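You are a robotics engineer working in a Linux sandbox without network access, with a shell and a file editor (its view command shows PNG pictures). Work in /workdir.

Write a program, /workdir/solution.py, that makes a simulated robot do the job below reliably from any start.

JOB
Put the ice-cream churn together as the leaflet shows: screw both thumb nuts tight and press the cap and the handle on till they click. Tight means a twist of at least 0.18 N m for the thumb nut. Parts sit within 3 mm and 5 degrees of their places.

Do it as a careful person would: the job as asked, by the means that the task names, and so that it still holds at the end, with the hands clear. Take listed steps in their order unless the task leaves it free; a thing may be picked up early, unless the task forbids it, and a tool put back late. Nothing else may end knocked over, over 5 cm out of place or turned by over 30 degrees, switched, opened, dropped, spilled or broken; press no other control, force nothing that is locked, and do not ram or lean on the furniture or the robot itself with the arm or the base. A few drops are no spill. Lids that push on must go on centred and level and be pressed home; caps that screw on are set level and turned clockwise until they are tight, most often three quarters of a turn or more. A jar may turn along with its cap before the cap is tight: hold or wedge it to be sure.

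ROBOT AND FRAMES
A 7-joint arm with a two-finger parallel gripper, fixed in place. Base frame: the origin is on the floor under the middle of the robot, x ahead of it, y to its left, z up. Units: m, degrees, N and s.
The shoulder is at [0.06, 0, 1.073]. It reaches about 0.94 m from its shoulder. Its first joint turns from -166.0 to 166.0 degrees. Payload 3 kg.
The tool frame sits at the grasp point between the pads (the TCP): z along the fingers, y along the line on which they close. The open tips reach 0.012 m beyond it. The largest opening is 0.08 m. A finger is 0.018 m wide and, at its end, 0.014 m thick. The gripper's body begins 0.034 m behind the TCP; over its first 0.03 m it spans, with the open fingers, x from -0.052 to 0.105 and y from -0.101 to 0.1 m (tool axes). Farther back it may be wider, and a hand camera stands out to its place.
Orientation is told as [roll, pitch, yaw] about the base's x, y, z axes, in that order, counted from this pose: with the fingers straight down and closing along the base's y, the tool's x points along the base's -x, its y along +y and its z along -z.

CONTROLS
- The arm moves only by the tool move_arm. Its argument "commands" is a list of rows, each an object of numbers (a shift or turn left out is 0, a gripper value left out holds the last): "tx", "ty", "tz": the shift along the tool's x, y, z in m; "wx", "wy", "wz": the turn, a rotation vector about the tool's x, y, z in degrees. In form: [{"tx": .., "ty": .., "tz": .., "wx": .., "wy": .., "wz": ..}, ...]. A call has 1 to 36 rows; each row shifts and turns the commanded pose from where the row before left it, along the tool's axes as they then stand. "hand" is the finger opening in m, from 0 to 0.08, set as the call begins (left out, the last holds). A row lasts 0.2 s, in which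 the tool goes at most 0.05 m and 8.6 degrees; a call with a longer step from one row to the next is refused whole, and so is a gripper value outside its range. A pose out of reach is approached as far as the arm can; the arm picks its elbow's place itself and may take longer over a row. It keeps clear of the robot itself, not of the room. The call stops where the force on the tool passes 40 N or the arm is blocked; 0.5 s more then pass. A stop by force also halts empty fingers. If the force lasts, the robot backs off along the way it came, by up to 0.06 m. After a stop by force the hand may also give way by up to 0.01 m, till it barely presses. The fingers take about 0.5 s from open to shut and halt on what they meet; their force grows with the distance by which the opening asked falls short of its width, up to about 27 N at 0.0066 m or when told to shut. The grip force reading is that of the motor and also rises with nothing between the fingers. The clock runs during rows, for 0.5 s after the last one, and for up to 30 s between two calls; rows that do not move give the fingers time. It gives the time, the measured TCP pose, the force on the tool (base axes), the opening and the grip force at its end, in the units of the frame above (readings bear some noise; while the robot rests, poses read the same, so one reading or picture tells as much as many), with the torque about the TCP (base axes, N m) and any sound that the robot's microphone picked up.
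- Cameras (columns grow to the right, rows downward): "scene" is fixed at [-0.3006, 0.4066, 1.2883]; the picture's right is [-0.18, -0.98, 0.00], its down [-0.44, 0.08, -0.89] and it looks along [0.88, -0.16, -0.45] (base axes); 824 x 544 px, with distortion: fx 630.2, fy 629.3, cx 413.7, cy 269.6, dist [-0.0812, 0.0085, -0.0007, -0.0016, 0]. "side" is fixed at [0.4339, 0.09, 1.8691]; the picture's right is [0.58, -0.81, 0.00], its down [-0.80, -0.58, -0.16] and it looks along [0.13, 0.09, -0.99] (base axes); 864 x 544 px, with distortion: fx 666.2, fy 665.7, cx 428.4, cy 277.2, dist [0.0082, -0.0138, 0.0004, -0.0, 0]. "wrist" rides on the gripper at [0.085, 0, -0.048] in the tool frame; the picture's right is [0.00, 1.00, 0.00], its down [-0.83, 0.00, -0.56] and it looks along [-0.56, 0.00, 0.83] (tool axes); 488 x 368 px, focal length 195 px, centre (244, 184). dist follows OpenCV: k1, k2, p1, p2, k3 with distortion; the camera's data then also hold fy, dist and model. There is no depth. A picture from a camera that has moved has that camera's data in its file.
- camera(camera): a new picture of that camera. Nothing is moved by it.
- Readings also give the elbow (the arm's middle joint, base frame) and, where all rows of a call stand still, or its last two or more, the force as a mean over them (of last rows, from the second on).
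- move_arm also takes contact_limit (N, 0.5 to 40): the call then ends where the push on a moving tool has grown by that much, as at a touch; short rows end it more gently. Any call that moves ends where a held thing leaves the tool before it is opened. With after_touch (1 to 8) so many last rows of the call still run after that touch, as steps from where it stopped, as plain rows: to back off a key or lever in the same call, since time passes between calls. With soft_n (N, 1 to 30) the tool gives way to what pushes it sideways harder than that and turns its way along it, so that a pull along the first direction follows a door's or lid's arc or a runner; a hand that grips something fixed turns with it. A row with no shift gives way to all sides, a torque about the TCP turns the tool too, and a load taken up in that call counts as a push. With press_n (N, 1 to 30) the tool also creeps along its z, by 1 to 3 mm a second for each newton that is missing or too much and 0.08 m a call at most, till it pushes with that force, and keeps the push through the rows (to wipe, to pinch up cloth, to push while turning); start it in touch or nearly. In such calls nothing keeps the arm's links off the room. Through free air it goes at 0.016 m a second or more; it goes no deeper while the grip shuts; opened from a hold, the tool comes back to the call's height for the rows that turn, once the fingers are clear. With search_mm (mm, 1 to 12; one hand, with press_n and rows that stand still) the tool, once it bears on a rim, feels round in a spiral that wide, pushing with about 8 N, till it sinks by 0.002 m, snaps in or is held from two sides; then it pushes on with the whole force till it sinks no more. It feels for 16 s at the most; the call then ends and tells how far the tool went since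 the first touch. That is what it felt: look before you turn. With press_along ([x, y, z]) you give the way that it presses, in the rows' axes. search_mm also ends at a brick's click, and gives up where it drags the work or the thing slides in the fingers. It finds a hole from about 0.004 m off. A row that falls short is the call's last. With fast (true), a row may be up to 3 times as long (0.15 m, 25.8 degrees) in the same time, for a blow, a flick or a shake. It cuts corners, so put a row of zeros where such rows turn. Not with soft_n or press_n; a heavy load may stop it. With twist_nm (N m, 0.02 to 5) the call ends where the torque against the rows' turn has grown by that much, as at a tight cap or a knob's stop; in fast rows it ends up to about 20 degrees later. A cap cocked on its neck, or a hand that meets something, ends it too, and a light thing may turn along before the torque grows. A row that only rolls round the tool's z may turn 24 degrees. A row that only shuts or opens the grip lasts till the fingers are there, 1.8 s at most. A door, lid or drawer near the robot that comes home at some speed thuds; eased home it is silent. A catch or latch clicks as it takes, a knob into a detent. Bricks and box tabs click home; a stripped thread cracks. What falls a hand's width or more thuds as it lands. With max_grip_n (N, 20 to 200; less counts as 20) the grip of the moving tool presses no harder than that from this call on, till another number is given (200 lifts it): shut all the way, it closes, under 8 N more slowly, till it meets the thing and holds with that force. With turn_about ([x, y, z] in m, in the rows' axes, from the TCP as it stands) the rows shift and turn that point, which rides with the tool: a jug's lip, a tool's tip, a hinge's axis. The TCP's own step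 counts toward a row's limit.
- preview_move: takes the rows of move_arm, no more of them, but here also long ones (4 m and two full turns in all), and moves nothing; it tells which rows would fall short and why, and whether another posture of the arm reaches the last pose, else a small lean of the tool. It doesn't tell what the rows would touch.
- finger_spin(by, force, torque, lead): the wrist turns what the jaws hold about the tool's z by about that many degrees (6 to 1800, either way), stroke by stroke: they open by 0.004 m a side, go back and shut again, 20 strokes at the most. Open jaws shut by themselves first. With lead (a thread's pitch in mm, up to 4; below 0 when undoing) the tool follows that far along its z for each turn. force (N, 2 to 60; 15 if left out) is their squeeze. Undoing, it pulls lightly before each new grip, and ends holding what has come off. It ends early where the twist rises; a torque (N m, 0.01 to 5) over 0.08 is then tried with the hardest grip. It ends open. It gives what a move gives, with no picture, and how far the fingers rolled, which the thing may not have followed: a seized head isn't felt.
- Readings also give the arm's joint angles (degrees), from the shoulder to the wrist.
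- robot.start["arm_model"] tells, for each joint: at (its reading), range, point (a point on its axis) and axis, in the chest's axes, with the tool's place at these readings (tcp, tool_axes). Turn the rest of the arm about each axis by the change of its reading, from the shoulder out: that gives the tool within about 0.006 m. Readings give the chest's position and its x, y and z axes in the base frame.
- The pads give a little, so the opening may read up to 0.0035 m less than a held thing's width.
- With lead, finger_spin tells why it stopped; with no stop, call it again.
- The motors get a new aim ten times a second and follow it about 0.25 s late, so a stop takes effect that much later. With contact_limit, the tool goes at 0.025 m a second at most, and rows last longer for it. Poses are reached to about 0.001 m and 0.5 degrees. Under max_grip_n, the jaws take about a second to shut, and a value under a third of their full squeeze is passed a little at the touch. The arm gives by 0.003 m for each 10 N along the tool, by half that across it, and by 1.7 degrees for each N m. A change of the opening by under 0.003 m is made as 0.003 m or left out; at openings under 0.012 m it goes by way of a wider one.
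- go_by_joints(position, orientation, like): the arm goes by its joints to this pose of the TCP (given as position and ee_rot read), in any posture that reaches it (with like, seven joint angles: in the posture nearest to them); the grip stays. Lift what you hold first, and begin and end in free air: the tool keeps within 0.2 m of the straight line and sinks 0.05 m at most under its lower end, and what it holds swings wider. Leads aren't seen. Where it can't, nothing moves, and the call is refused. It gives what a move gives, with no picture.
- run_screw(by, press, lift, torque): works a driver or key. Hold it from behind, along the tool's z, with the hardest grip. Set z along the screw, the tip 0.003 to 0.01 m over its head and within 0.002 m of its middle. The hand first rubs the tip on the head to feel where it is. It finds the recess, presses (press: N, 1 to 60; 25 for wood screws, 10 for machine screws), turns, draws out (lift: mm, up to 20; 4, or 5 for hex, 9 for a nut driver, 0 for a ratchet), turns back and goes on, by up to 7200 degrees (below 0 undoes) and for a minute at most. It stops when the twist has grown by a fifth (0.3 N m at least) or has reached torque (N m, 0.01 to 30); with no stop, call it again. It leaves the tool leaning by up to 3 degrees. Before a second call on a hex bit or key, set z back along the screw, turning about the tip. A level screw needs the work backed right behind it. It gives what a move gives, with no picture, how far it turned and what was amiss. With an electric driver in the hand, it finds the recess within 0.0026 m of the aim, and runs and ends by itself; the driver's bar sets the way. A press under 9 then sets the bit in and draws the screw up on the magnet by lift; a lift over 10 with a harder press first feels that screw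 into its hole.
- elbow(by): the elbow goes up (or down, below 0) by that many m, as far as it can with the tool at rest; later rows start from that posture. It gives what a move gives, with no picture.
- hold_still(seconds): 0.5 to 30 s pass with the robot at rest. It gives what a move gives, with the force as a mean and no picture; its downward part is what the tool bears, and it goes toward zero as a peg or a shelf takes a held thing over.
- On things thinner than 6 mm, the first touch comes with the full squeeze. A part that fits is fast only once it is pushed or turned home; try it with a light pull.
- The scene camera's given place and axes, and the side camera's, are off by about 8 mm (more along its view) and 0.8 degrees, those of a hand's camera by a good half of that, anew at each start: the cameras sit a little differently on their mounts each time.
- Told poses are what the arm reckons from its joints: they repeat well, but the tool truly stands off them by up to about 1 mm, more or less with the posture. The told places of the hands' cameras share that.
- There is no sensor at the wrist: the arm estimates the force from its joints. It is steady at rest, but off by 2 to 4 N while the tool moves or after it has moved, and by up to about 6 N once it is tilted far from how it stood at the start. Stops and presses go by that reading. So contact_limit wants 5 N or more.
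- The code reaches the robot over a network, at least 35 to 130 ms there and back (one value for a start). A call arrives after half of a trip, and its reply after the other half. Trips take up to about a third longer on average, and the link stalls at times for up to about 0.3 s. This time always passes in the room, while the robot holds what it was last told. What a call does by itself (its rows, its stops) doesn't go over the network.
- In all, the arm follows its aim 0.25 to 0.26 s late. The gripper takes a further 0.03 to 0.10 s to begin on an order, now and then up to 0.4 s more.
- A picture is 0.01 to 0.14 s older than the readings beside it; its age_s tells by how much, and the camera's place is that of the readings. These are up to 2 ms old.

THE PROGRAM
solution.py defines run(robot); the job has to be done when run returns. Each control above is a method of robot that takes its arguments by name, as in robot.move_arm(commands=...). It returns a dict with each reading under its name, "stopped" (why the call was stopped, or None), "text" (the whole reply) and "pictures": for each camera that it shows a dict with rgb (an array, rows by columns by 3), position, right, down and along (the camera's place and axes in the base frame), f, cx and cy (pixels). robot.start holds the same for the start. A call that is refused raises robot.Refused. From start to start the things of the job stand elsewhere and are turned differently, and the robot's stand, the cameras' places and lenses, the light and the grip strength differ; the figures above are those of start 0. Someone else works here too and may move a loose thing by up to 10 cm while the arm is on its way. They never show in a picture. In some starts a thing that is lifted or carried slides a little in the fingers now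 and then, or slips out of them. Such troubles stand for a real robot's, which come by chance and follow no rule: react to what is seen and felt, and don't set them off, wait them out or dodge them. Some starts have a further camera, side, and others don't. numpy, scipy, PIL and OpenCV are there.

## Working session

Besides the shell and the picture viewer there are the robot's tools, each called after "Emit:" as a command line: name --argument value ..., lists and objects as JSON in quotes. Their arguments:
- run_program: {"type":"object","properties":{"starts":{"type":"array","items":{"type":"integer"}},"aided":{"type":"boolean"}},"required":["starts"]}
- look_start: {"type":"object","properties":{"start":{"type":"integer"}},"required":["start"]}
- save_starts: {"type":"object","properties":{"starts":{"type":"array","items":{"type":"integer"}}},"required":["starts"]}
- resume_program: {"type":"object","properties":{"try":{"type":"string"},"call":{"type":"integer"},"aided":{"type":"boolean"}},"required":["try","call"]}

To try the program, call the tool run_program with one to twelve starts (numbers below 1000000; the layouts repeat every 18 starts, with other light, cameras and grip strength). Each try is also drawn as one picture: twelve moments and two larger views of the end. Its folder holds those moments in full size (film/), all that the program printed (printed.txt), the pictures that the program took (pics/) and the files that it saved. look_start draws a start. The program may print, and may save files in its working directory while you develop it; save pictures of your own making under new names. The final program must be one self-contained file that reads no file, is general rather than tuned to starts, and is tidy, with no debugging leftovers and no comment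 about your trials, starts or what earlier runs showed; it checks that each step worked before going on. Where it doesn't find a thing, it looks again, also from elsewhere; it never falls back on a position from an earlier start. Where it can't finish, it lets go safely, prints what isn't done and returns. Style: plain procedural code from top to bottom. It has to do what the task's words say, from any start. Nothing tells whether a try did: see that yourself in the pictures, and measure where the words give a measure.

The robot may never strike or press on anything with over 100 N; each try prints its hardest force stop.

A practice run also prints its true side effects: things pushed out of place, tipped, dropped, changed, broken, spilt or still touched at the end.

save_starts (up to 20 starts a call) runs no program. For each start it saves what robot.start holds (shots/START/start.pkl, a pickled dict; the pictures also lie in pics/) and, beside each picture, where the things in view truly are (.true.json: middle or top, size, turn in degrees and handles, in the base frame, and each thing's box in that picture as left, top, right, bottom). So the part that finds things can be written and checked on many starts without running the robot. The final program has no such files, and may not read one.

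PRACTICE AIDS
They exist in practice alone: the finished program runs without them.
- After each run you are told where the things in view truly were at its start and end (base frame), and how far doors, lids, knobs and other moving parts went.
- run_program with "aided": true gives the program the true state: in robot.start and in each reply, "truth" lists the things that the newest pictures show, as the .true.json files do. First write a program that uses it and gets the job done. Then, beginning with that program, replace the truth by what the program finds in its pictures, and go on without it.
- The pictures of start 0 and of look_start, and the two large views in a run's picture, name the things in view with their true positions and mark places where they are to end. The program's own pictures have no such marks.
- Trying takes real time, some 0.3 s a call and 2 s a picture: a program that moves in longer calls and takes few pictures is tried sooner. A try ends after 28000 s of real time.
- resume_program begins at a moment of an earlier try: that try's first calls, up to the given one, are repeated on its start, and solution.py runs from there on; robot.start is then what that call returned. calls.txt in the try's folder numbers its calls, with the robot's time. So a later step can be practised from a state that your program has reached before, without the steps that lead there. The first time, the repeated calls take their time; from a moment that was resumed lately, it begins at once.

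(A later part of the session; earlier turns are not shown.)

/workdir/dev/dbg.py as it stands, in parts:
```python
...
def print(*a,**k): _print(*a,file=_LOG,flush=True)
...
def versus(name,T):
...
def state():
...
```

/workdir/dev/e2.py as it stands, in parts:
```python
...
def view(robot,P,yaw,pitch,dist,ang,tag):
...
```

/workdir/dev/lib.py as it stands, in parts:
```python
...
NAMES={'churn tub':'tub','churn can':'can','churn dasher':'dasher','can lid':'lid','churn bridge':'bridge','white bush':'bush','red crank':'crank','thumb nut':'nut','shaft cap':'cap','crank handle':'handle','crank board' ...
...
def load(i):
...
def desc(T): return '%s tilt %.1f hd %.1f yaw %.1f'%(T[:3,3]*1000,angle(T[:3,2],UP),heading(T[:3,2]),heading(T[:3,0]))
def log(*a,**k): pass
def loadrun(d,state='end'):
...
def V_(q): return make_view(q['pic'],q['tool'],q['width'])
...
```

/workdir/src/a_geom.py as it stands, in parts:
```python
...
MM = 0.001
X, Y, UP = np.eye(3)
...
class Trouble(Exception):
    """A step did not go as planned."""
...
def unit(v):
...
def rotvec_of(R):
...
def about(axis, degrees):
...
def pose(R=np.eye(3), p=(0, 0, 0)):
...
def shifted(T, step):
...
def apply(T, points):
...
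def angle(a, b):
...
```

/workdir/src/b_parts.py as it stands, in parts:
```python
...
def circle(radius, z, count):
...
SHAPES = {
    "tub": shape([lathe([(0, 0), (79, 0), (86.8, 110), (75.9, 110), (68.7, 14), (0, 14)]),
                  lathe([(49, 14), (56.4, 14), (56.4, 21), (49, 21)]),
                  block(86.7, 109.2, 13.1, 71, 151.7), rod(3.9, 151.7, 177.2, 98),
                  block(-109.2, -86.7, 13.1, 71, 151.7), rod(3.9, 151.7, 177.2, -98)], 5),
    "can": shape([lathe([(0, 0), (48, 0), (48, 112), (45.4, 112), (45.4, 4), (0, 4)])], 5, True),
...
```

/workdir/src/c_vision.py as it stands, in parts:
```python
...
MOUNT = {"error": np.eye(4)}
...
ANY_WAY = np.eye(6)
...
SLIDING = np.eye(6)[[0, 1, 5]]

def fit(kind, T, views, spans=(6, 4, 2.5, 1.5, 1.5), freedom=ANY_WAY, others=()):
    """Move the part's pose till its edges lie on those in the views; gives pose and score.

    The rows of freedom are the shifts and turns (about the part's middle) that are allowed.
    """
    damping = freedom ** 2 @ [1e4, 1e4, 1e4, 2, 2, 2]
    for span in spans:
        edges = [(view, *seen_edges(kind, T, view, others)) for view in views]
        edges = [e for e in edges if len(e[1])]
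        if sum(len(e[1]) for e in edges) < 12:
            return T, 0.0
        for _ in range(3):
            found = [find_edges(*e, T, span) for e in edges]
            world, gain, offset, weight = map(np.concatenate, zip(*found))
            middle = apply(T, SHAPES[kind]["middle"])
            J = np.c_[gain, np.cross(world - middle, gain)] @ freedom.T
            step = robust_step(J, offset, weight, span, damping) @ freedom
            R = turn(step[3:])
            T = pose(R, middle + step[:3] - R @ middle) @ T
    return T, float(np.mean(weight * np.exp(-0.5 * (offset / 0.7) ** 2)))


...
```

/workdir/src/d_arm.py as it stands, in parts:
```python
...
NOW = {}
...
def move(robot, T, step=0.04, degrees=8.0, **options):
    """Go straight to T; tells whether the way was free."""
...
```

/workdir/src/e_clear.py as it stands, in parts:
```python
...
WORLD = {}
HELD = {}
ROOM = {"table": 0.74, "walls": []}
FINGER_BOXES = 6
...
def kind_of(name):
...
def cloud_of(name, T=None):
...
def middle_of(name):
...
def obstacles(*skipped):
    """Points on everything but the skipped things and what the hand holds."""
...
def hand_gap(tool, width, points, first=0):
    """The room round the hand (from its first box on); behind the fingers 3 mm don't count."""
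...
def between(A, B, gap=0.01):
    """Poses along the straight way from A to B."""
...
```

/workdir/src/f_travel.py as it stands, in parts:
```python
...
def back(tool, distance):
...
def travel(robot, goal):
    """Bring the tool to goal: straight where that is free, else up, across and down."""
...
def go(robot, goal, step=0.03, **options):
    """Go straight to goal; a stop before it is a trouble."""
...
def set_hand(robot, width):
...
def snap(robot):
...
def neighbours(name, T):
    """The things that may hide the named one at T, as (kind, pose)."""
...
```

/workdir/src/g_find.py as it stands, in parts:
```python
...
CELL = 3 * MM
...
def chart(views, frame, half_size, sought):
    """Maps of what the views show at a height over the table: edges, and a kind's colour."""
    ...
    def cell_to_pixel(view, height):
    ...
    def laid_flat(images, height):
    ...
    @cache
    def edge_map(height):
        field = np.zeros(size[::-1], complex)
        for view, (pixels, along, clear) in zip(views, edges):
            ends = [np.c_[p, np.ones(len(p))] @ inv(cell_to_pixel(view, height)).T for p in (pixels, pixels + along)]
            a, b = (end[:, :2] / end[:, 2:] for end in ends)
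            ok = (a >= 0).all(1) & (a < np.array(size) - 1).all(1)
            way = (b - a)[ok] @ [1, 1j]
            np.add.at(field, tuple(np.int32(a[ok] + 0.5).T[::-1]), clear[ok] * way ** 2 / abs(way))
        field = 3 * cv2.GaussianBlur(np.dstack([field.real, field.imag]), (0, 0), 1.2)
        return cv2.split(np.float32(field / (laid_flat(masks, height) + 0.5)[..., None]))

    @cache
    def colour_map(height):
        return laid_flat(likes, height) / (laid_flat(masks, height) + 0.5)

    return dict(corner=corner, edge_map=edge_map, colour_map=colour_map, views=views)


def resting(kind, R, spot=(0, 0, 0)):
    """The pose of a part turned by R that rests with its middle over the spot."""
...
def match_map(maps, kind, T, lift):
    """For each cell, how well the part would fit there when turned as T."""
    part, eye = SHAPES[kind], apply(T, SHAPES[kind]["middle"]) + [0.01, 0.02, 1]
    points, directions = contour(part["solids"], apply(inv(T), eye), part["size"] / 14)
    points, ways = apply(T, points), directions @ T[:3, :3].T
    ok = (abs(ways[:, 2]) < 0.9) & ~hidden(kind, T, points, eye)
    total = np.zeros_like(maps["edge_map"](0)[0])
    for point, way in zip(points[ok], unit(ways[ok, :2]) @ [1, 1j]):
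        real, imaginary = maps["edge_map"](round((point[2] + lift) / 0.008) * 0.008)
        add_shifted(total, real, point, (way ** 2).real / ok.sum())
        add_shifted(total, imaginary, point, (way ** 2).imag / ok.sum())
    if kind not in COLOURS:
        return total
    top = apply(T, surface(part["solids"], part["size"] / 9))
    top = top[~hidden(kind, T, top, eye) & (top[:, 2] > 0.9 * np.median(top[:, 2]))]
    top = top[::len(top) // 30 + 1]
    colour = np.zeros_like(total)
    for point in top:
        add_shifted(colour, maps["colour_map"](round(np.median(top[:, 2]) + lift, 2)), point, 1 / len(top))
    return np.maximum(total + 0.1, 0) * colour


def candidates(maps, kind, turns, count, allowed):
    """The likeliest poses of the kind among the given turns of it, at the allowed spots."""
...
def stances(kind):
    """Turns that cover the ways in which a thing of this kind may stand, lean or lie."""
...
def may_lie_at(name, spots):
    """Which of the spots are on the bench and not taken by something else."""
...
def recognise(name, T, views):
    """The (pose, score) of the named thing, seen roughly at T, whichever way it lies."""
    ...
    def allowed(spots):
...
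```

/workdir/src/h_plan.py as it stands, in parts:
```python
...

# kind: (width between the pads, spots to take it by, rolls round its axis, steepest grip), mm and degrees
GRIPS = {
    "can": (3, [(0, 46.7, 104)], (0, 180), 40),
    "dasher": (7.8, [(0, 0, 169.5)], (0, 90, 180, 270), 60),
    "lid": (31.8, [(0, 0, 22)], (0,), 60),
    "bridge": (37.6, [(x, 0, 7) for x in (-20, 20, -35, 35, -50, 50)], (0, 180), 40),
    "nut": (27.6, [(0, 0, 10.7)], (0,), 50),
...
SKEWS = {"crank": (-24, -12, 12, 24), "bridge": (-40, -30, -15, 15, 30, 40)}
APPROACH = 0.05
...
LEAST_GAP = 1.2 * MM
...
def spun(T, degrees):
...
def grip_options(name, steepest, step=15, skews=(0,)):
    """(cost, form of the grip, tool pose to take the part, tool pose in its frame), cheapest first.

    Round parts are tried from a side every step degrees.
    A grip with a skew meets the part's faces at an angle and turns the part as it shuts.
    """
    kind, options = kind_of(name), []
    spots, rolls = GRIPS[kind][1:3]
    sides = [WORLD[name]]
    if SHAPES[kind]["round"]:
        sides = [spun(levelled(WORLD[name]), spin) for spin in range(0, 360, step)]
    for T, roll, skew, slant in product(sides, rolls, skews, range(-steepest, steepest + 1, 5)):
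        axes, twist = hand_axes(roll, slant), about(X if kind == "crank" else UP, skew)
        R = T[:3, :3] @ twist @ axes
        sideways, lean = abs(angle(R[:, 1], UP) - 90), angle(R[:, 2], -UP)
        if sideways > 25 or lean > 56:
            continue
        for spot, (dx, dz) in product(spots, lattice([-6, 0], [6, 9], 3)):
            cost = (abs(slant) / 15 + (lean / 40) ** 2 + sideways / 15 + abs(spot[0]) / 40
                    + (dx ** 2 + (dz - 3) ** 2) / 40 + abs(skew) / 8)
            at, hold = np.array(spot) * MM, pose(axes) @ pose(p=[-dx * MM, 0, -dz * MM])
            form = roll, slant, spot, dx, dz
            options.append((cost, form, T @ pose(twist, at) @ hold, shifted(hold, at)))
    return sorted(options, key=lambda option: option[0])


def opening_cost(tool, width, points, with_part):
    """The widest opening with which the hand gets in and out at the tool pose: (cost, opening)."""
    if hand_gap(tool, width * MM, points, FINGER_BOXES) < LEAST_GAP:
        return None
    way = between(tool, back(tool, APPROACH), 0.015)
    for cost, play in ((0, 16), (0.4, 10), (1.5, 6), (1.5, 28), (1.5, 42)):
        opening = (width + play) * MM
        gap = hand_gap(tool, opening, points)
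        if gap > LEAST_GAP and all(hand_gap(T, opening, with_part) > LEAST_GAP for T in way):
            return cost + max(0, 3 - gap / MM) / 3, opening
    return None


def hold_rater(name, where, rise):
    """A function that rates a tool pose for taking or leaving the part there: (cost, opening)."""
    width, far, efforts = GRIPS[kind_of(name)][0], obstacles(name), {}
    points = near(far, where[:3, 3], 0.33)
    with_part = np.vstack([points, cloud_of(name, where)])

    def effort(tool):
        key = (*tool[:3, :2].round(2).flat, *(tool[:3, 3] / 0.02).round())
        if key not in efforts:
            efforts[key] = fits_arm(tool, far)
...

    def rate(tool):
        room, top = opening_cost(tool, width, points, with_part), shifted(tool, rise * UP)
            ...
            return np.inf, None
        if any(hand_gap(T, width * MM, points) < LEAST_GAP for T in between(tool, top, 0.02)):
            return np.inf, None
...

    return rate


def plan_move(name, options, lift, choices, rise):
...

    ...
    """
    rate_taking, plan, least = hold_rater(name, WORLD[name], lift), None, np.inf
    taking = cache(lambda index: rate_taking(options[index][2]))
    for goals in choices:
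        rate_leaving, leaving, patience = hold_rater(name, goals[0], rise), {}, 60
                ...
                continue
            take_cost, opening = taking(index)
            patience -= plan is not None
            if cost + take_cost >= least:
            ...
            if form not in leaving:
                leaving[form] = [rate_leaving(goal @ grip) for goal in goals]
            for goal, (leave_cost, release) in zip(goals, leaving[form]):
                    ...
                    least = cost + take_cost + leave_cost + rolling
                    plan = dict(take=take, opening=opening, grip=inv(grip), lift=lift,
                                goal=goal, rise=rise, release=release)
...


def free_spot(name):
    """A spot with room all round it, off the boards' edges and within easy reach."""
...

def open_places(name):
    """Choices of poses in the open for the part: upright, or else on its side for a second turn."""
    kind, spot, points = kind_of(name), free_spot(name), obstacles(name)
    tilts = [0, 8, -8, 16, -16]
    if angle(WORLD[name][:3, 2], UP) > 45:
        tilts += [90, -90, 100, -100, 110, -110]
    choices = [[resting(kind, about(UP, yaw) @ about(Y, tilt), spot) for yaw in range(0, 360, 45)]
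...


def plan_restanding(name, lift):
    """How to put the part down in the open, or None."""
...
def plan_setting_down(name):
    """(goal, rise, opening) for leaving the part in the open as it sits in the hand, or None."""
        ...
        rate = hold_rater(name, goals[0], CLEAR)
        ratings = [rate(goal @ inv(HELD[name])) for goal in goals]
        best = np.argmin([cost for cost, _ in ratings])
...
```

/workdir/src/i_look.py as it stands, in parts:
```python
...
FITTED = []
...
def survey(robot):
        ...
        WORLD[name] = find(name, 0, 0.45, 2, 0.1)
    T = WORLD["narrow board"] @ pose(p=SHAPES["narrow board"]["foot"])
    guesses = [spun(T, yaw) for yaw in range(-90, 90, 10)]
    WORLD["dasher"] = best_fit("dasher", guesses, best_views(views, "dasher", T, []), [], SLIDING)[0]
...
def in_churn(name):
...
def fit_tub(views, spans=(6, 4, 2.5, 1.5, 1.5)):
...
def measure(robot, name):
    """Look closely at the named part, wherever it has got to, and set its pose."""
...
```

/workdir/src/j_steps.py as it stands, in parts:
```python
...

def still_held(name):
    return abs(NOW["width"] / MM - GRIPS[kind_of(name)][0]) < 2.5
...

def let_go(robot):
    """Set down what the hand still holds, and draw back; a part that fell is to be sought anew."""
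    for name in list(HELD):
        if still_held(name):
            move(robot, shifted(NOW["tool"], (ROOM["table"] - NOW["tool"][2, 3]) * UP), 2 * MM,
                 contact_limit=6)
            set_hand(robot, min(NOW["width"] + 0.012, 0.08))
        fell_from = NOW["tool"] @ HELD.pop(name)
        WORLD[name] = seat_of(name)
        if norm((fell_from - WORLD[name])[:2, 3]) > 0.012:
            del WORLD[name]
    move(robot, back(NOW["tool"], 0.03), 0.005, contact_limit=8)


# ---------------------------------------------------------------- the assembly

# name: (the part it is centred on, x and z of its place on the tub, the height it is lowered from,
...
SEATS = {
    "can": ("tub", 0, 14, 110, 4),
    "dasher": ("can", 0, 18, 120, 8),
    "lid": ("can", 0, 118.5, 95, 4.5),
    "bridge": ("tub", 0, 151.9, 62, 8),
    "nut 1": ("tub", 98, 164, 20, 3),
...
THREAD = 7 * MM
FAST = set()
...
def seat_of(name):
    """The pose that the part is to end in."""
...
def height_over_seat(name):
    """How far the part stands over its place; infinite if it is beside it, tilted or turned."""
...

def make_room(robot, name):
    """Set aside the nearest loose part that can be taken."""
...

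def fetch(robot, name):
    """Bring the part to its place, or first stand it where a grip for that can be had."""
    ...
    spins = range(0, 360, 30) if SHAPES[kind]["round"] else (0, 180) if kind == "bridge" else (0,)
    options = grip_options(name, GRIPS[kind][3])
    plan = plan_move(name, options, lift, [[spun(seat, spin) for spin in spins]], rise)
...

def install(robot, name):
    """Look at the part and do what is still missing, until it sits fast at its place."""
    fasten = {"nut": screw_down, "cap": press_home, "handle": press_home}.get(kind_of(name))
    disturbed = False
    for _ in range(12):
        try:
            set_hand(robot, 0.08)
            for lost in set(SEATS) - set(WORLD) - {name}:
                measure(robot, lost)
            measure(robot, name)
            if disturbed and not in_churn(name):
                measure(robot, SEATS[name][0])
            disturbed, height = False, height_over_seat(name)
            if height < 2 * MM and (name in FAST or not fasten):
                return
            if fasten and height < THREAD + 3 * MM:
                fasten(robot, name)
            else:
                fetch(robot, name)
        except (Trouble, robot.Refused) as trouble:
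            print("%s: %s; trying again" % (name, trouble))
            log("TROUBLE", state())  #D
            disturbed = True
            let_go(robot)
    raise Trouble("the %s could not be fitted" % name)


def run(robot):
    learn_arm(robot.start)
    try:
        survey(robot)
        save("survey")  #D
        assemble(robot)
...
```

View /workdir/v/t.png

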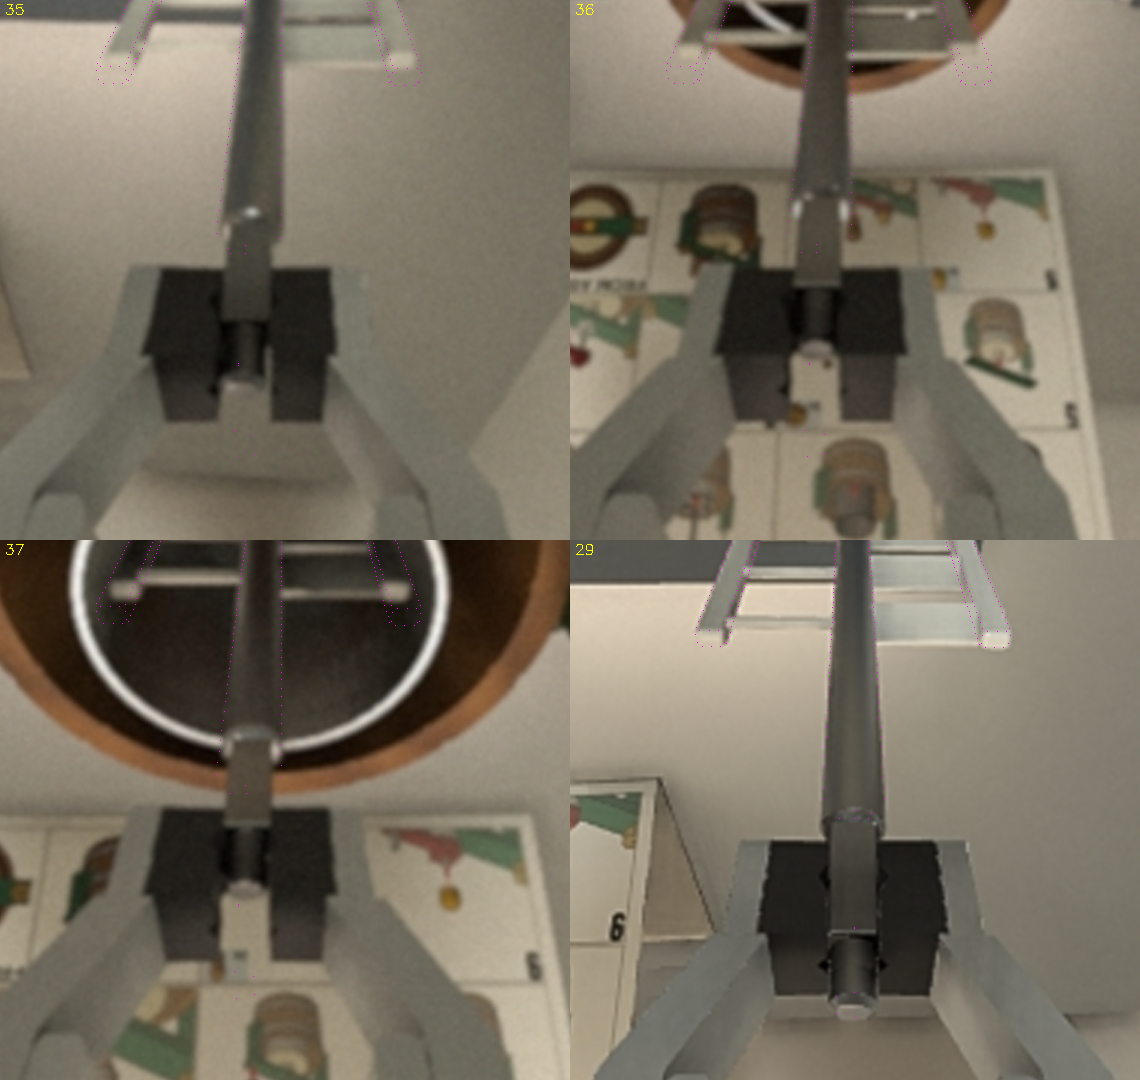

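```bash
cd /workdir/dev && cat t_grip.py | head -40; grep -n -B2 -A14 "it did not go home  w" ../runs/030_start69/log.txt | cut -c1-170 | tail -17; tail -22 ../runs/030_start69/log.txt | cut -c1-170
```

```text
from lib import *
def slipfit(name, view, grip):
    kind, tool = kind_of(name), view["tool"]
    axis, T = tool[:3, 1], tool @ grip
    down = unit(np.cross(axis, np.cross(axis, UP)))
    arm = apply(T, SHAPES[kind]['middle']) - tool[:3, 3]
    freedom = np.array([[*down, 0,0,0], [*np.cross(axis, arm), *axis]])
    others = neighbours(name, T)
    out=[]
    for d in (0,3,6,9):
        for a in (0,8,-8,16,-16):
            g=shifted(tool @ pose(about(Y, a)) @ grip, d * MM * down)
            F,s=fit(kind, g, [view], (3, 2, 1.5), freedom, others)
            C=inv(tool)@F@inv(grip)
            out.append((s,(tool[:3,:3]@C[:3,3])@down*1000,np.degrees(rotvec_of(C[:3,:3])[1])))
    s0=fit(kind,T,[view],(1.5,),freedom*1e-9+0,others)[1] if 0 else 0
    return out
for run in sys.argv[1:]:
    P=loadrun(run); print(run)
    for i,q in enumerate(P):
        for name,grip in q['held'].items():
            if q['width']<0.001: continue
            WORLD.clear(); WORLD.update(q['world']); HELD.clear(); HELD.update(q['held']); MOUNT['error']=q['mount']
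            o=slipfit(name,V_(q),grip); b=max(o)
            m=apply(q['tool']@grip,SHAPES[kind_of(name)]['middle'])
            ts=[t for t in q['truth'] if NAMES[t['name']]==kind_of(name)]
            t=min(ts,key=lambda t:norm(m-t['centre'])) if ts else None
            print(' %3d %-7s first %.2f %5.1f %5.1f  best %.2f %5.1f %5.1f'%(i,name,*o[0],*b), '| true drop %.1f tilt %s (bel %.0f)'%((m-t['centre'])[2]*1000,t['tilt'],angle((q['tool']@grip)[:3,2],UP)) if t else '')
[1236 c808 p158] find again dasher 0.10 [802.5 544.8 755.3] t91.9 h-89 y0.7 | err [ 431.1 -162.6  -90.8] true t0 y0.0
[1290 c853 p164] find again dasher 0.11 [825.9 436.6 739.5] t3.3 h-167 y-135.3 | err [ 447.7 -179.6  -11.2] true t0 y0.0
dasher: the dasher was not found; trying again
[1290 c853 p164] TROUBLE  F[-0.2, 1.1, -1.1] w80.0  
[1357 c903 p172] find again dasher 0.10 [627.1 354.4 744.2] t90.6 h-135 y-44.6 | err [ 189.2 -326.4  -99.9] true t0 y0.0
[1413 c950 p178] find again dasher 0.12 [837.2 447.1 739.9] t7.8 h-155 y46.9 | err [ 452.8 -173.3  -11.4] true t0 y0.0
dasher: the dasher was not found; trying again
[1413 c950 p178] TROUBLE  F[0.4, 1.9, 1.0] w80.0  
[1480 c998 p186] find again dasher 0.09 [814.6 417.7 738.3] t7.1 h-149 y49.3 | err [ 431.8 -203.2  -12.9] true t0 y0.0
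[1536 c1045 p192] find again dasher 0.13 [794.3 492.  757.9] t93.1 h-62 y27.0 | err [ 464.5 -204.6  -90.1] true t0 y0.0
dasher: the dasher was not found; trying again
[1536 c1045 p192] TROUBLE  F[0.3, 2.1, 0.9] w80.0  
[1602 c1093 p200] find again dasher 0.10 [888.  321.8 725.9] t84.6 h-60 y26.3 | err [ 561.4 -372.8 -108.5] true t0 y0.0
[1656 c1138 p206] find again dasher 0.11 [833.6 438.5 738.3] t5.5 h-174 y34.7 | err [ 451.8 -177.4  -12.6] true t0 y0.0
dasher: the dasher was not found; trying again
[1656 c1138 p206] TROUBLE  F[2.7, 1.2, 2.6] w80.0  
[1722 c1187 p214] find again dasher 0.10 [614.7 341.5 745.6] t89.1 h-135 y-45.4 | err [ 175.9 -338.6  -96.1] true t0 y0.0
[1776 c1234 p220] find again dasher 0.11 [835.8 440.4 739.8] t5.8 h-111 y-124.8 | err [ 459.4 -183.3  -11.2] true t0 y0.0
dasher: the dasher was not found; trying again
[1776 c1234 p220] TROUBLE  F[-0.5, 1.1, -0.6] w80.0  
Stopped: the dasher could not be fitted. Not done: dasher, lid, bridge, nut 1, nut 2, bush, crank, cap, handle.
saved end t= 1810.4
```

```bash
cd /workdir && python3 - <<'E'
def sub(p,a,b,n=1):
    s=open(p).read(); assert s.count(a)>=1,(p,a); open(p,'w').write(s.replace(a,b) if n==0 else s.replace(a,b,n))
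sub('src/c_vision.py','''freedom=ANY_WAY, others=()):
    """Move the part's pose till its edges lie on those in the views; gives pose and score.

    The rows of freedom are the shifts and turns (about the part's middle) that are allowed.
''','''freedom=ANY_WAY, others=(), along=None):
    """Move the part's pose till its edges lie on those in the views; gives pose and score.

    The rows of freedom are the shifts and turns (about the part's middle) that are allowed.
    With along, the score counts the edges by how well they show a shift in that direction.
''')
sub('src/c_vision.py','''    return T, float(np.mean(weight * np.exp(-0.5 * (offset / 0.7) ** 2)))''','''    telling = None if along is None else abs(gain @ along) + 1
    return T, float(np.average(weight * np.exp(-0.5 * (offset / 0.7) ** 2), weights=telling))''')
E
cd dev; cat > t_grip.py <<'E'
from lib import *
def slipfit(name, view, grip, weighted):
    kind, tool = kind_of(name), view["tool"]
    axis, others = tool[:3, 1], neighbours(name, tool @ grip)
    down = unit(np.cross(axis, np.cross(axis, UP)))
    arm = tool[:3, :3] @ apply(grip, SHAPES[kind]["middle"])
    freedom, swings = np.array([[*down, 0, 0, 0]]), (0,)
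    if abs(np.cross(arm, down) @ axis) > 8 * MM:
        freedom, swings = np.vstack([freedom, [*np.cross(axis, arm), *axis]]), (0, 8, -8, 16, -16)
    out=[]
    for d,a in product((0,3,6,9,12,15) if weighted else (0,3,6,9),swings):
        F,s=fit(kind, shifted(tool @ pose(about(Y, a)) @ grip, d * MM * down), [view], (3, 2, 1.5), freedom, others, down if weighted else None)
        C=inv(tool)@F@inv(grip)
        out.append((s,(tool[:3,:3]@C[:3,3])@down*1000,np.degrees(rotvec_of(C[:3,:3])[1]),apply(F,SHAPES[kind]['middle'])[2]))
    return out
R=[]
for run in sys.argv[2:]:
  for d in sorted(glob.glob('/workdir/runs/'+run+'*')):
    P=loadrun(os.path.basename(d)); last=None; n=0
    for i,q in enumerate(P):
        for name,grip in q['held'].items():
            if q['width']<0.001 or abs(q['width']/MM-GRIPS[kind_of(name)][0])>2.5: continue
            n=n+1 if last==(name,i-1) else 0; last=(name,i)
            if n>3: continue
            WORLD.clear(); WORLD.update(q['world']); HELD.clear(); HELD.update(q['held']); MOUNT['error']=q['mount']
            m=apply(q['tool']@grip,SHAPES[kind_of(name)]['middle'])
            ts=[t for t in q['truth'] if NAMES[t['name']]==kind_of(name)]
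            if not ts: continue
            t=min(ts,key=lambda t:norm(m-t['centre'])); v=V_(q)
            R.append(dict(run=d[-11:],i=i,name=name,z=m[2],true=t['centre'][2],tilt=t['tilt'],old=slipfit(name,v,grip,0),new=slipfit(name,v,grip,1)))
pickle.dump(R,open(sys.argv[1],'wb'))
E
(python3 t_grip.py /tmp/g1.pkl 025_start3 024 030 &) ; python3 t_grip.py /tmp/g2.pkl 025_start4 025_start5; sleep 45; cat > t_grip2.py <<'E'
import pickle,numpy as np
R=pickle.load(open('/tmp/g1.pkl','rb'))+pickle.load(open('/tmp/g2.pkl','rb')); print(len(R))
def pick(o,m): 
    b=max(o); b=o[0] if b[0]<o[0][0]+m else b
    return b
for k in ('can','dasher','lid','bridge','nut','bush','crank','cap','handle'):
    rs=[r for r in R if r['name'].startswith(k)]; s=k+' n%d '%len(rs)
    for key,m in (('old',.06),('new',.06),('new',.03)):
        e=[]
        for r in rs:
            b=pick(r[key],m); z=b[3] if (b[1]>1.3 or abs(b[2])>2.5) else r['z']; e.append((z-r['true'])*1000)
        e=np.array(e); s+='| %s%.2f bad %d minscore %.2f %s '%(key,m,(abs(e)>2.3).sum(),min(pick(r[key],m)[0] for r in rs),np.round(e[abs(e)>2.3])[:8])
    print(s)
for r in R:
    if r['name']=='dasher' and (abs(r['z']-r['true'])>.002 or abs(max(r['new'])[1])>1.5): print(r['run'],r['i'],'%.1f'%((r['z']-r['true'])*1000),' '.join('%.2f/%.1f'%o[:2] for o in r['new']))
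E
python3 t_grip2.py
```

```text
Traceback (most recent call last):
  File "/workdir/dev/t_grip.py", line 27, in <module>
    ts=[t for t in q['truth'] if NAMES[t['name']]==kind_of(name)]
                                 ~~~~~^^^^^^^^^^^
KeyError: 'strawberry dessert pot'
Traceback (most recent call last):
  File "/workdir/dev/t_grip.py", line 27, in <module>
    ts=[t for t in q['truth'] if NAMES[t['name']]==kind_of(name)]
                                 ~~~~~^^^^^^^^^^^
KeyError: 'cool box lid'
Traceback (most recent call last):
  File "/workdir/dev/t_grip2.py", line 2, in <module>
    R=pickle.load(open('/tmp/g1.pkl','rb'))+pickle.load(open('/tmp/g2.pkl','rb')); print(len(R))
                  ~~~~^^^^^^^^^^^^^^^^^^^^
FileNotFoundError: [Errno 2] No such file or directory: '/tmp/g1.pkl'
```

```bash
cd /workdir/dev && python3 - <<'E'
import pickle,glob
from lib import NAMES
seen={}
for d in sorted(glob.glob('/workdir/runs/02[345]*/pics.pkl')+glob.glob('/workdir/runs/030*/pics.pkl')):
    for q in pickle.load(open(d,'rb')):
        for t in q['truth'] or []:
            if t['name'] not in NAMES: seen.setdefault(t['name'],set()).add(tuple(t['centre']))
for k,v in seen.items(): print(k,len(v),sorted(v)[:2])
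E
sed -i "s/NAMES\[t\['name'\]\]/NAMES.get(t['name'])/" t_grip.py lib.py; (python3 t_grip.py /tmp/g1.pkl 025_start3 024 030 > /tmp/b.txt 2>&1 &) ; python3 t_grip.py /tmp/g2.pkl 025_start4 025_start5; while [ ! -f /tmp/g1.pkl ]; do sleep 2; done; sleep 1; python3 t_grip2.py
```

```text
cool box lid 2 [(0.955, 0.255, 0.484), (0.99, 0.078, 0.484)]
strawberry dessert pot 1 [(0.286, 0.583, 0.49)]
lime dessert pot 1 [(0.23, 0.64, 0.49)]
pot board 1 [(0.463, 0.689, 0.45)]
318
can n50 | old0.06 bad 0 minscore 0.17 [] | new0.06 bad 0 minscore 0.23 [] | new0.03 bad 0 minscore 0.23 [] 
dasher n53 | old0.06 bad 8 minscore 0.18 [ 6.  6.  7. 14. 12. 12.  7.  4.] | new0.06 bad 0 minscore 0.32 [] | new0.03 bad 0 minscore 0.32 [] 
lid n69 | old0.06 bad 1 minscore 0.20 [2.] | new0.06 bad 1 minscore 0.17 [2.] | new0.03 bad 1 minscore 0.17 [2.] 
bridge n42 | old0.06 bad 4 minscore 0.20 [-3. -3.  3.  2.] | new0.06 bad 4 minscore 0.23 [-3. -3.  3.  2.] | new0.03 bad 4 minscore 0.23 [-3. -3.  3.  2.] 
nut n55 | old0.06 bad 0 minscore 0.21 [] | new0.06 bad 0 minscore 0.25 [] | new0.03 bad 0 minscore 0.25 [] 
bush n10 | old0.06 bad 0 minscore 0.34 [] | new0.06 bad 0 minscore 0.34 [] | new0.03 bad 0 minscore 0.34 [] 
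crank n14 | old0.06 bad 0 minscore 0.21 [] | new0.06 bad 1 minscore 0.33 [-22.] | new0.03 bad 1 minscore 0.33 [-22.] 
cap n12 | old0.06 bad 0 minscore 0.40 [] | new0.06 bad 0 minscore 0.40 [] | new0.03 bad 0 minscore 0.40 [] 
handle n13 | old0.06 bad 0 minscore 0.33 [] | new0.06 bad 1 minscore 0.32 [4.] | new0.03 bad 1 minscore 0.32 [4.] 
025_start38 30 6.2 0.12/-0.8 0.41/4.6 0.41/4.6 0.12/8.8 0.15/11.8 0.16/12.0
025_start38 31 5.9 0.11/-1.9 0.35/5.1 0.34/5.1 0.34/5.3 0.16/13.4 0.16/13.5
025_start38 32 5.8 0.17/3.8 0.39/4.7 0.39/4.7 0.39/4.7 0.18/13.1 0.18/14.1
030_start69 35 7.4 0.06/-0.1 0.31/8.3 0.32/8.3 0.31/8.3 0.31/8.3 0.15/16.3
030_start69 36 14.3 0.16/0.7 0.20/3.6 0.16/9.9 0.33/13.1 0.33/13.0 0.33/13.0
030_start69 37 13.7 0.14/1.5 0.17/4.0 0.14/6.4 0.39/13.4 0.39/13.4 0.39/13.4
030_start69 38 12.2 0.20/-0.4 0.19/2.5 0.25/10.2 0.35/11.6 0.35/11.6 0.35/11.6
025_start45 31 5.7 0.43/5.5 0.50/5.6 0.57/6.5 0.59/6.5 0.29/7.3 0.22/15.3
025_start45 33 6.6 0.25/-1.9 0.44/5.9 0.51/6.9 0.51/6.9 0.18/11.5 0.20/14.5
025_start50 30 3.7 0.29/-0.1 0.39/2.4 0.19/6.3 0.19/8.4 0.13/12.4 0.12/16.3
```

```bash
cd /workdir/dev && cat >> t_grip2.py <<'E'
print()
for r in R:
    if r['name'] in ('crank','handle','bridge'):
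        b=pick(r['new'],.06); z=b[3] if (b[1]>1.3 or abs(b[2])>2.5) else r['z']
        if abs(z-r['true'])>.0023: print(r['run'],r['i'],r['name'],'true drop %.1f tilt %s'%((r['z']-r['true'])*1000,r['tilt']),'first %.2f/%.1f/%.1f'%r['new'][0][:3],' '.join('%.2f/%.1f/%.1f'%o[:3] for o in sorted(r['new'])[::-1][:4]))
E
python3 t_grip2.py | sed -n '/^$/,$p'
```

```text
025_start36 49 bridge true drop 1.2 tilt 2 first 0.39/3.8/0.0 0.44/3.9/0.2 0.44/3.9/0.2 0.43/3.9/0.1 0.43/3.9/0.1
025_start36 50 bridge true drop -3.3 tilt 1 first 0.42/0.4/-0.1 0.43/0.5/-0.1 0.42/0.4/-0.1 0.42/0.4/-0.1 0.42/0.4/-0.1
025_start38 51 bridge true drop 3.0 tilt 1 first 0.31/-0.2/-0.2 0.34/1.6/-1.7 0.34/1.6/-1.7 0.31/-0.2/-0.2 0.19/15.8/-16.6
025_start38 52 bridge true drop 2.4 tilt 1 first 0.30/0.0/0.2 0.30/0.0/0.2 0.25/1.7/-1.0 0.25/1.7/-1.0 0.13/7.2/6.3
024_start25 110 crank true drop 0.2 tilt 0 first 0.48/-0.4/-0.4 0.61/18.4/7.0 0.48/-0.4/-0.4 0.47/14.3/-9.7 0.42/13.0/-14.0
030_start57 59 handle true drop 1.0 tilt 67 first 0.41/0.2/2.9 0.51/0.1/-14.8 0.47/-0.6/11.3 0.41/0.2/2.9 0.41/0.2/2.9
```

```bash
cd /workdir && python3 - <<'E'
def sub(p,a,b,n=1):
    s=open(p).read(); assert s.count(a)>=1,(p,a); open(p,'w').write(s.replace(a,b) if n==0 else s.replace(a,b,n))
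s=open('src/j_steps.py').read()
a=s.index('def still_held'); b=s.index('def let_go')
s=s[:a]+'''def still_held():
    return NOW["width"] > 1.5 * MM


def follow_grip(name, view):
    """See whether the held part has slid down or swung between the pads, and note how it sits."""
    if not still_held():
        raise Trouble("it slipped out of the fingers")
    kind, tool, grip = kind_of(name), view["tool"], HELD[name]
    axis, others = tool[:3, 1], neighbours(name, tool @ grip)
    down = unit(np.cross(axis, np.cross(axis, UP)))
    arm = tool[:3, :3] @ apply(grip, SHAPES[kind]["middle"])
    freedom, swings = np.array([[*down, 0, 0, 0]]), (0,)
    if abs(np.cross(arm, down) @ axis) > 8 * MM:
        freedom, swings = np.vstack([freedom, [*np.cross(axis, arm), *axis]]), (0, 8, -8, 16, -16)
    options = []
    for slide, swung in product(np.arange(0, min(SHAPES[kind]["high"][2] / 2, 0.016), 3 * MM), swings):
        guess = shifted(tool @ pose(about(Y, swung)) @ grip, slide * down)
        T, score = fit(kind, guess, [view], (3, 2, 1.5), freedom, others, down)
        change = inv(tool) @ T @ inv(grip)
        slid, swung = tool[:3, :3] @ change[:3, 3] @ down, angle(change[:3, 2], UP)
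        slipped = slid > 1.3 * MM or swung > 2.5
        options.append((score - 5 * abs(slid) - 0.006 * swung - 0.02 * slipped, score, slipped, T))
    _, score, slipped, T = max(options, key=lambda option: option[0])
    change = inv(tool) @ T @ inv(grip)  #D
    log("  in hand %.2f slid %.1f swung %.1f" % (score, tool[:3, :3] @ change[:3, 3] @ down * 1000, np.degrees(rotvec_of(change[:3, :3])[1])), "w%.1f" % (NOW["width"] * 1000), "believed", versus(name, tool @ grip))  #D
    if score < 0.12:
        raise Trouble("it is not seen in the fingers")
    if slipped:
        HELD[name] = inv(tool) @ T
        log("  SLIPPED")  #D
    return slipped


def refit_grip(name, view):
    """Find how a part sits in the hand after the shutting fingers have turned it."""
    T = view["tool"] @ HELD[name]
    fits = [fit(kind_of(name), T @ pose(p=shift * MM * X), [view], (10, 6, 4, 2.5, 1.5))
            for shift in (-12, -6, 0, 6, 12)]
    HELD[name] = inv(view["tool"]) @ max(fits, key=lambda f: f[1])[0]
    log("  refit", [round(f[1], 2) for f in fits], versus(name, view["tool"] @ HELD[name]))  #D


def pick(robot, name, plan):
    """Take the part as planned and lift it."""
    kind, take, lying = kind_of(name), plan["take"], WORLD[name]
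    set_hand(robot, plan["opening"])
    travel(robot, back(take, APPROACH))
    T, score = fit(kind, lying, [snap(robot)], (2.5, 1.5), SLIDING, neighbours(name, lying))
    log("  before", score, T[:3, 3] - WORLD[name][:3, 3])  #D
    if score < 0.2 or norm((T - lying)[:3, 3]) > 2 * MM:
        raise Trouble("it is no longer where it was")
    go(robot, back(take, 0.03), 0.005, contact_limit=8)
    go(robot, take, 0.002, contact_limit=8)
    set_hand(robot, 0.0)
    miss = (inv(take) @ NOW["tool"])[:3, 3]
    log("  shut", miss, state())  #D
    taken = still_held() and abs(NOW["width"] - plan["width"]) < 3 * MM
    if taken and in_churn(name):
        taken = move(robot, shifted(NOW["tool"], 6 * MM * UP), MM, contact_limit=10)
    if not taken:
        set_hand(robot, plan["opening"])
        raise Trouble("it could not be taken")
    HELD[name], WORLD[name] = shifted(plan["grip"], -miss * [1, 0, 1]), take @ plan["grip"]
    go(robot, shifted(take, 0.015 * UP), 0.003)
    go(robot, shifted(take, plan["lift"] * UP), 0.008)
    view = snap(robot)
    if kind in SKEWS and angle(lying[:3, 1], WORLD[name][:3, 1]) > 5:
        refit_grip(name, view)
    follow_grip(name, view)


def lower(robot, name, goal, slack):
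    """Feed the held part down until it bears; where it catches, try a little to each side."""
    nudges = [pose(p=p) for p in [(0, 0, 0), *circle(0.8 * MM, 0, 5), *circle(1.6 * MM, 0, 8)]]
    if name == "crank":
        nudges[1:1] = [pose(about(UP, twist)) for twist in (5, -5, 10, -10)]

    def height():
        return (NOW["tool"] @ HELD[name] - goal)[2, 3]

    for count, nudge in enumerate(nudges):
        if count:
            free = height() + 3 * MM
            go(robot, shifted(NOW["tool"], 3 * MM * UP))
            go(robot, shifted(goal @ nudge @ inv(HELD[name]), free * UP))
        move(robot, shifted(goal @ nudge @ inv(HELD[name]), -7 * MM * UP), MM, contact_limit=6)
        log("  lowered", count, (NOW["tool"] @ HELD[name] - goal)[:3, 3], state())  #D
        if height() > slack or not still_held():
            follow_grip(name, snap(robot))
        if height() < -6 * MM:
            raise Trouble("nothing was felt under it")
        if height() < slack:
            return
    if name not in ("can", "dasher") or height() > 0.02:
        raise Trouble("it did not go home")


def release(robot, name, opening):
    WORLD[name] = NOW["tool"] @ HELD.pop(name)
    set_hand(robot, opening)
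    go(robot, back(NOW["tool"], 0.015), 0.003)
    go(robot, back(NOW["tool"], APPROACH - 0.015), 0.01)


def deliver(robot, name, goal, rise, opening):
    """Carry the held part over its goal, lower it and let it go."""
    over = shifted(goal, rise * UP)
    into_churn = goal[2, 3] > ROOM["table"] + 0.012 and norm((goal - WORLD["tub"])[:2, 3]) < 0.11
    travel(robot, over @ inv(HELD[name]))
    for _ in range(3):
        go(robot, over @ inv(HELD[name]))
        view = snap(robot)
        if not follow_grip(name, view):
            break
    if into_churn:
        T, score = fit_tub([view], (3, 2, 1.5))
        log("  hover tub", score, T[:3, 3] - WORLD["tub"][:3, 3], versus("tub", WORLD["tub"]))  #D
        if score < 0.15 or norm((T - WORLD["tub"])[:3, 3]) > 2 * MM:
            raise Trouble("the tub is no longer where it was")
    lower(robot, name, goal, (SEATS[name][4] if into_churn else 6 if name == "dasher" else 20) * MM)
    release(robot, name, opening)


def carry(robot, name, plan):
    """Move the part as planned; one that can't be left at its goal is set down in the open."""
    try:
        pick(robot, name, plan)
        deliver(robot, name, plan["goal"], plan["rise"], plan["release"])
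    except Trouble as trouble:
        log("  carry:", trouble, state())  #D
        if name in HELD and still_held():
            off = (NOW["tool"] @ HELD[name] - plan["goal"])[:3, 3]
            if norm(off[:2]) < 0.01 and off[2] < plan["rise"]:
                go(robot, shifted(NOW["tool"], (plan["rise"] - off[2]) * UP), 0.003)
            returning = WORLD[name], plan["lift"], plan["opening"]
            deliver(robot, name, *(plan_setting_down(name) or returning))
        raise


'''+s[b:]
a=s.index('def let_go'); b=s.index('# ---------------------------------------------------------------- the assembly')
s=s[:a]+'''def let_go(robot):
    """Set down what the hand still holds, and draw back; a part that fell is to be sought anew."""
    for name in list(HELD):
        if still_held():
            floor = shifted(NOW["tool"], (ROOM["table"] - NOW["tool"][2, 3]) * UP)
            move(robot, floor, 2 * MM, contact_limit=6)
            set_hand(robot, min(NOW["width"] + 0.012, 0.08))
            WORLD[name] = NOW["tool"] @ HELD.pop(name)
        elif norm((NOW["tool"] @ HELD.pop(name) - seat_of(name))[:2, 3]) < 0.012:
            WORLD[name] = seat_of(name)
        else:
            del WORLD[name]
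    move(robot, back(NOW["tool"], 0.03), 0.005, contact_limit=8)


'''+s[b:]
a=s.index('def install'); b=s.index('def run(')
s=s[:a]+'''def install(robot, name):
    """Look at the part and do what is still missing, until it sits fast at its place."""
    fasten = {"nut": screw_down, "cap": press_home, "handle": press_home}.get(kind_of(name))
    troubles = 0
    for _ in range(14):
        try:
            set_hand(robot, 0.08)
            for lost in set(SEATS) - set(WORLD) - {name}:
                measure(robot, lost)
            if troubles > 1 and name in WORLD:
                for other in loose_near(name):
                    measure(robot, other)
            measure(robot, name)
            if troubles and not in_churn(name):
                measure(robot, SEATS[name][0])
            height = height_over_seat(name)
            if height < 2 * MM and (name in FAST or not fasten):
                return
            if fasten and height < THREAD + 3 * MM:
                fasten(robot, name)
            else:
                fetch(robot, name)
            troubles = 0
        except (Trouble, robot.Refused) as trouble:
            print("%s: %s; trying again" % (name, trouble))
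            log("TROUBLE", state())  #D
            troubles += 1
            let_go(robot)
    raise Trouble("the %s could not be fitted" % name)


'''+s[b:]
a=s.index('def make_room'); b=s.index('def fetch')
s=s[:a]+'''def loose_near(name):
    """The parts still to be fitted that lie close to the named one, nearest first."""
    gaps = {other: norm(cloud_of(other) - middle_of(name), axis=1).min()
            for other in SEATS if other != name and other not in FITTED}
    return [other for other in sorted(gaps, key=gaps.get) if gaps[other] < 0.15]


def make_room(robot, name):
    """Set aside the nearest loose part that can be taken."""
    for other in loose_near(name):
        measure(robot, other)
        plan = plan_restanding(other, 0.04)
        if plan:
            log("plan", other, "aside", desc(plan["take"]), "->", desc(plan["goal"]))  #D
            return carry(robot, other, plan)
    raise Trouble("it can't be taken where it lies")


'''+s[b:]
s=s.replace('grip_options(name, GRIPS[kind][3])','grip_options(name, GRIPS[kind][2])')
open('src/j_steps.py','w').write(s)

s=open('src/h_plan.py').read()
a=s.index('# kind: (width between'); b=s.index('SKEWS =')
s=s[:a]+'''# kind: (spots to take it by as x, y, z and the width there, rolls round its axis,
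#        the steepest slant to its axis for fitting it), mm and degrees
GRIPS = {
    "can": ([(0, 46.7, 104, 3)], (0, 180), 40),
    "dasher": ([(0, 0, 169.5, 7.8), (0, 0, 110, 11.8)], (0, 90, 180, 270), 30),
    "lid": ([(0, 0, 22, 31.8)], (0,), 60),
    "bridge": ([(x, 0, 7, 37.6) for x in (-20, 20, -35, 35, -50, 50)], (0, 180), 40),
    "nut": ([(0, 0, 10.7, 27.6)], (0,), 50),
    "bush": ([(0, 0, 16, 28)], (0,), 45),
    "crank": ([(0, 0, 11, 23.6)], (0, 180), 45),
    "cap": ([(0, 0, 8, 19.2)], (0,), 75),
    "handle": ([(0, 0, 35, 26)], (0,), 75),
}
'''+s[b:]
s=s.replace('spots, rolls = GRIPS[kind][1:3]','spots, rolls = GRIPS[kind][:2]')
s=s.replace('''            at, hold = np.array(spot) * MM, pose(axes) @ pose(p=[-dx * MM, 0, -dz * MM])
            form = roll, slant, spot, dx, dz
''','''            at, hold = np.array(spot[:3]) * MM, pose(axes) @ pose(p=[-dx * MM, 0, -dz * MM])
            form = spot, roll, slant, dx, dz
''')
s=s.replace('''            cost = (abs(slant) / 15 + (lean / 40) ** 2 + sideways / 15 + abs(spot[0]) / 40
                    + (dx ** 2 + (dz - 3) ** 2) / 40 + abs(skew) / 8)
''','''            lever = norm((T[:3, :3] @ (np.array(spot[:3]) - SHAPES[kind]["middle"] / MM))[:2])
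            cost = (abs(slant) / 15 + (lean / 40) ** 2 + sideways / 15 + lever / 40
                    + (dx ** 2 + (dz - 3) ** 2) / 40 + abs(skew) / 8)
''')
s=s.replace('''    if hand_gap(tool, width * MM, points, FINGER_BOXES) < LEAST_GAP:''','''    if hand_gap(tool, width, points, FINGER_BOXES) < LEAST_GAP:''')
s=s.replace('opening = (width + play) * MM','opening = width + play * MM')
s=s.replace('''    """A function that rates a tool pose for taking or leaving the part there: (cost, opening)."""
    width, far, efforts = GRIPS[kind_of(name)][0], obstacles(name), {}
''','''    """A function that rates a tool pose for taking or leaving the part there: (cost, opening)."""
    far, efforts = obstacles(name), {}
''')
s=s.replace('def rate(tool):','def rate(tool, width):').replace('hand_gap(T, width * MM, points) < LEAST_GAP for T in between(tool, top','hand_gap(T, width, points) < LEAST_GAP for T in between(tool, top')
s=s.replace('''    taking = cache(lambda index: rate_taking(options[index][2]))
''','''    taking = cache(lambda index, width: rate_taking(options[index][2], width))
''')
s=s.replace('''            take_cost, opening = taking(index)
''','''            width = form[0][3] * MM
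            take_cost, opening = taking(index, width)
''')
s=s.replace('rate_leaving(goal @ grip) for','rate_leaving(goal @ grip, width) for')
s=s.replace('plan = dict(take=take, opening=opening, grip=inv(grip), lift=lift,','plan = dict(take=take, opening=opening, width=width, grip=inv(grip), lift=lift,')
s=s.replace('rate(goal @ inv(HELD[name])) for','rate(goal @ inv(HELD[name]), NOW["width"]) for')
s=s.replace('''    kind, spot, points = kind_of(name), free_spot(name), obstacles(name)
''','''    kind, spot, points = kind_of(name), free_spot(name), obstacles(name)
    if kind == "dasher":
        return [[spun(dasher_stand(), yaw) for yaw in range(0, 360, 30)]]
''')
s=s.replace('''def open_places(name):''','''def dasher_stand():
    return WORLD["narrow board"] @ pose(p=SHAPES["narrow board"]["foot"])


def open_places(name):''')
open('src/h_plan.py','w').write(s)
sub('src/i_look.py','''    T = WORLD["narrow board"] @ pose(p=SHAPES["narrow board"]["foot"])
''','''    T = dasher_stand()
''')
# standing dasher in the search
s=open('src/g_find.py').read()
a=s.index('    @cache\n    def edge_map'); b=s.index('    @cache\n    def colour_map')
s=s[:a]+'''    @cache
    def edge_map(height):
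        """Level edges as two parts of their doubled direction, and upright edges."""
        level, upright = np.zeros(size[::-1], complex), np.zeros(size[::-1])
        for view, (pixels, along, clear) in zip(views, edges):
            to_cell = inv(cell_to_pixel(view, height)).T
            ends = [np.c_[p, np.ones(len(p))] @ to_cell for p in (pixels, pixels + along)]
            a, b = (end[:, :2] / end[:, 2:] for end in ends)
            ok = (a >= 0).all(1) & (a < np.array(size) - 1).all(1)
            cells, way = tuple(np.int32(a[ok] + 0.5).T[::-1]), (b - a)[ok] @ [1, 1j]
            outward = unit(a[ok] - apply(inv(corner), view["T"][:3, 3])[:2] / CELL) @ [1, 1j]
            np.add.at(level, cells, clear[ok] * way ** 2 / abs(way))
            np.add.at(upright, cells, clear[ok] * ((way / outward) ** 2 / abs(way)).real)
        field = 3 * cv2.GaussianBlur(np.dstack([level.real, level.imag, upright]), (0, 0), 1.2)
        return cv2.split(np.float32(field / (laid_flat(masks, height) + 0.5)[..., None]))

'''+s[b:]
s=s.replace('''    part, eye = SHAPES[kind], apply(T, SHAPES[kind]["middle"]) + [0.01, 0.02, 1]
''','''    if kind == "dasher" and T[2, 2] > 0.9:
        return np.mean([maps["edge_map"](step * 0.008)[2] for step in range(6, 23, 2)], 0)
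    part, eye = SHAPES[kind], apply(T, SHAPES[kind]["middle"]) + [0.01, 0.02, 1]
''')
s=s.replace('real, imaginary = maps["edge_map"]','real, imaginary, _ = maps["edge_map"]')
open('src/g_find.py','w').write(s)
E
grep -n "GRIPS\[" src/*.py; cd dev; cat > t_dbg.py <<'E'
from lib import *
P=loadrun('030_start69'); q=P[206]; WORLD.clear(); WORLD.update(q['world']); HELD.clear()
views=[V_(P[i]) for i in range(193,201)]
t=time.time()
maps = chart(views, pose(p=[*WORLD['tub'][:2,3], ROOM["table"]]), (.7,.7), 'dasher')
turns=[R for R in stances('dasher') if not 0.1 < abs(R[2, 2]) < 0.99]
up=match_map(maps,'dasher',resting('dasher',turns[0]),0); ly=match_map(maps,'dasher',resting('dasher',turns[-1]),0); print(up.max(),ly.max())
for T in candidates(maps,'dasher',turns,6,lambda s:may_lie_at('dasher',s)): print(desc(T),time.time()-t); F,s=recognise('dasher',T,views); print('   ',s,desc(F))
E
python3 t_dbg.py
```

```text
src/h_plan.py:41:    spots, rolls = GRIPS[kind][:2]
src/j_steps.py:236:    options = grip_options(name, GRIPS[kind][2])
0.8655579 0.18742558
[631.78   7.3  739.01] tilt 0.0 hd 0.0 yaw -130.5 3.0704541206359863
    0.1947792285072908 [623.29  17.35 743.4 ] tilt 3.6 hd -68.6 yaw -86.8
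[250.78 901.3  739.01] tilt 0.0 hd 0.0 yaw -130.5 4.745744943618774
    0.12178514722170344 [253.61 908.88 740.43] tilt 1.7 hd -110.4 yaw -21.6
[238.78 931.3  739.01] tilt 0.0 hd 0.0 yaw -130.5 6.128018856048584
    0.13511735975362532 [237.7  946.3  750.79] tilt 11.7 hd -73.3 yaw -71.6
[622.78  28.3  739.01] tilt 0.0 hd 0.0 yaw -130.5 7.455050945281982
    0.1825436344114808 [628.56  31.14 745.1 ] tilt 3.5 hd 85.9 yaw -102.5
[373.78 610.3  749.01] tilt 0.0 hd 0.0 yaw -130.5 9.984240770339966
    0.32203375677214163 [373.46 616.33 749.88] tilt 0.1 hd -120.1 yaw 0.1
[ 88.78 823.3  739.01] tilt 0.0 hd 0.0 yaw -130.5 15.509526014328003
    0.06739098007558399 [112.05 791.51 747.47] tilt 9.4 hd 128.4 yaw -62.4
```

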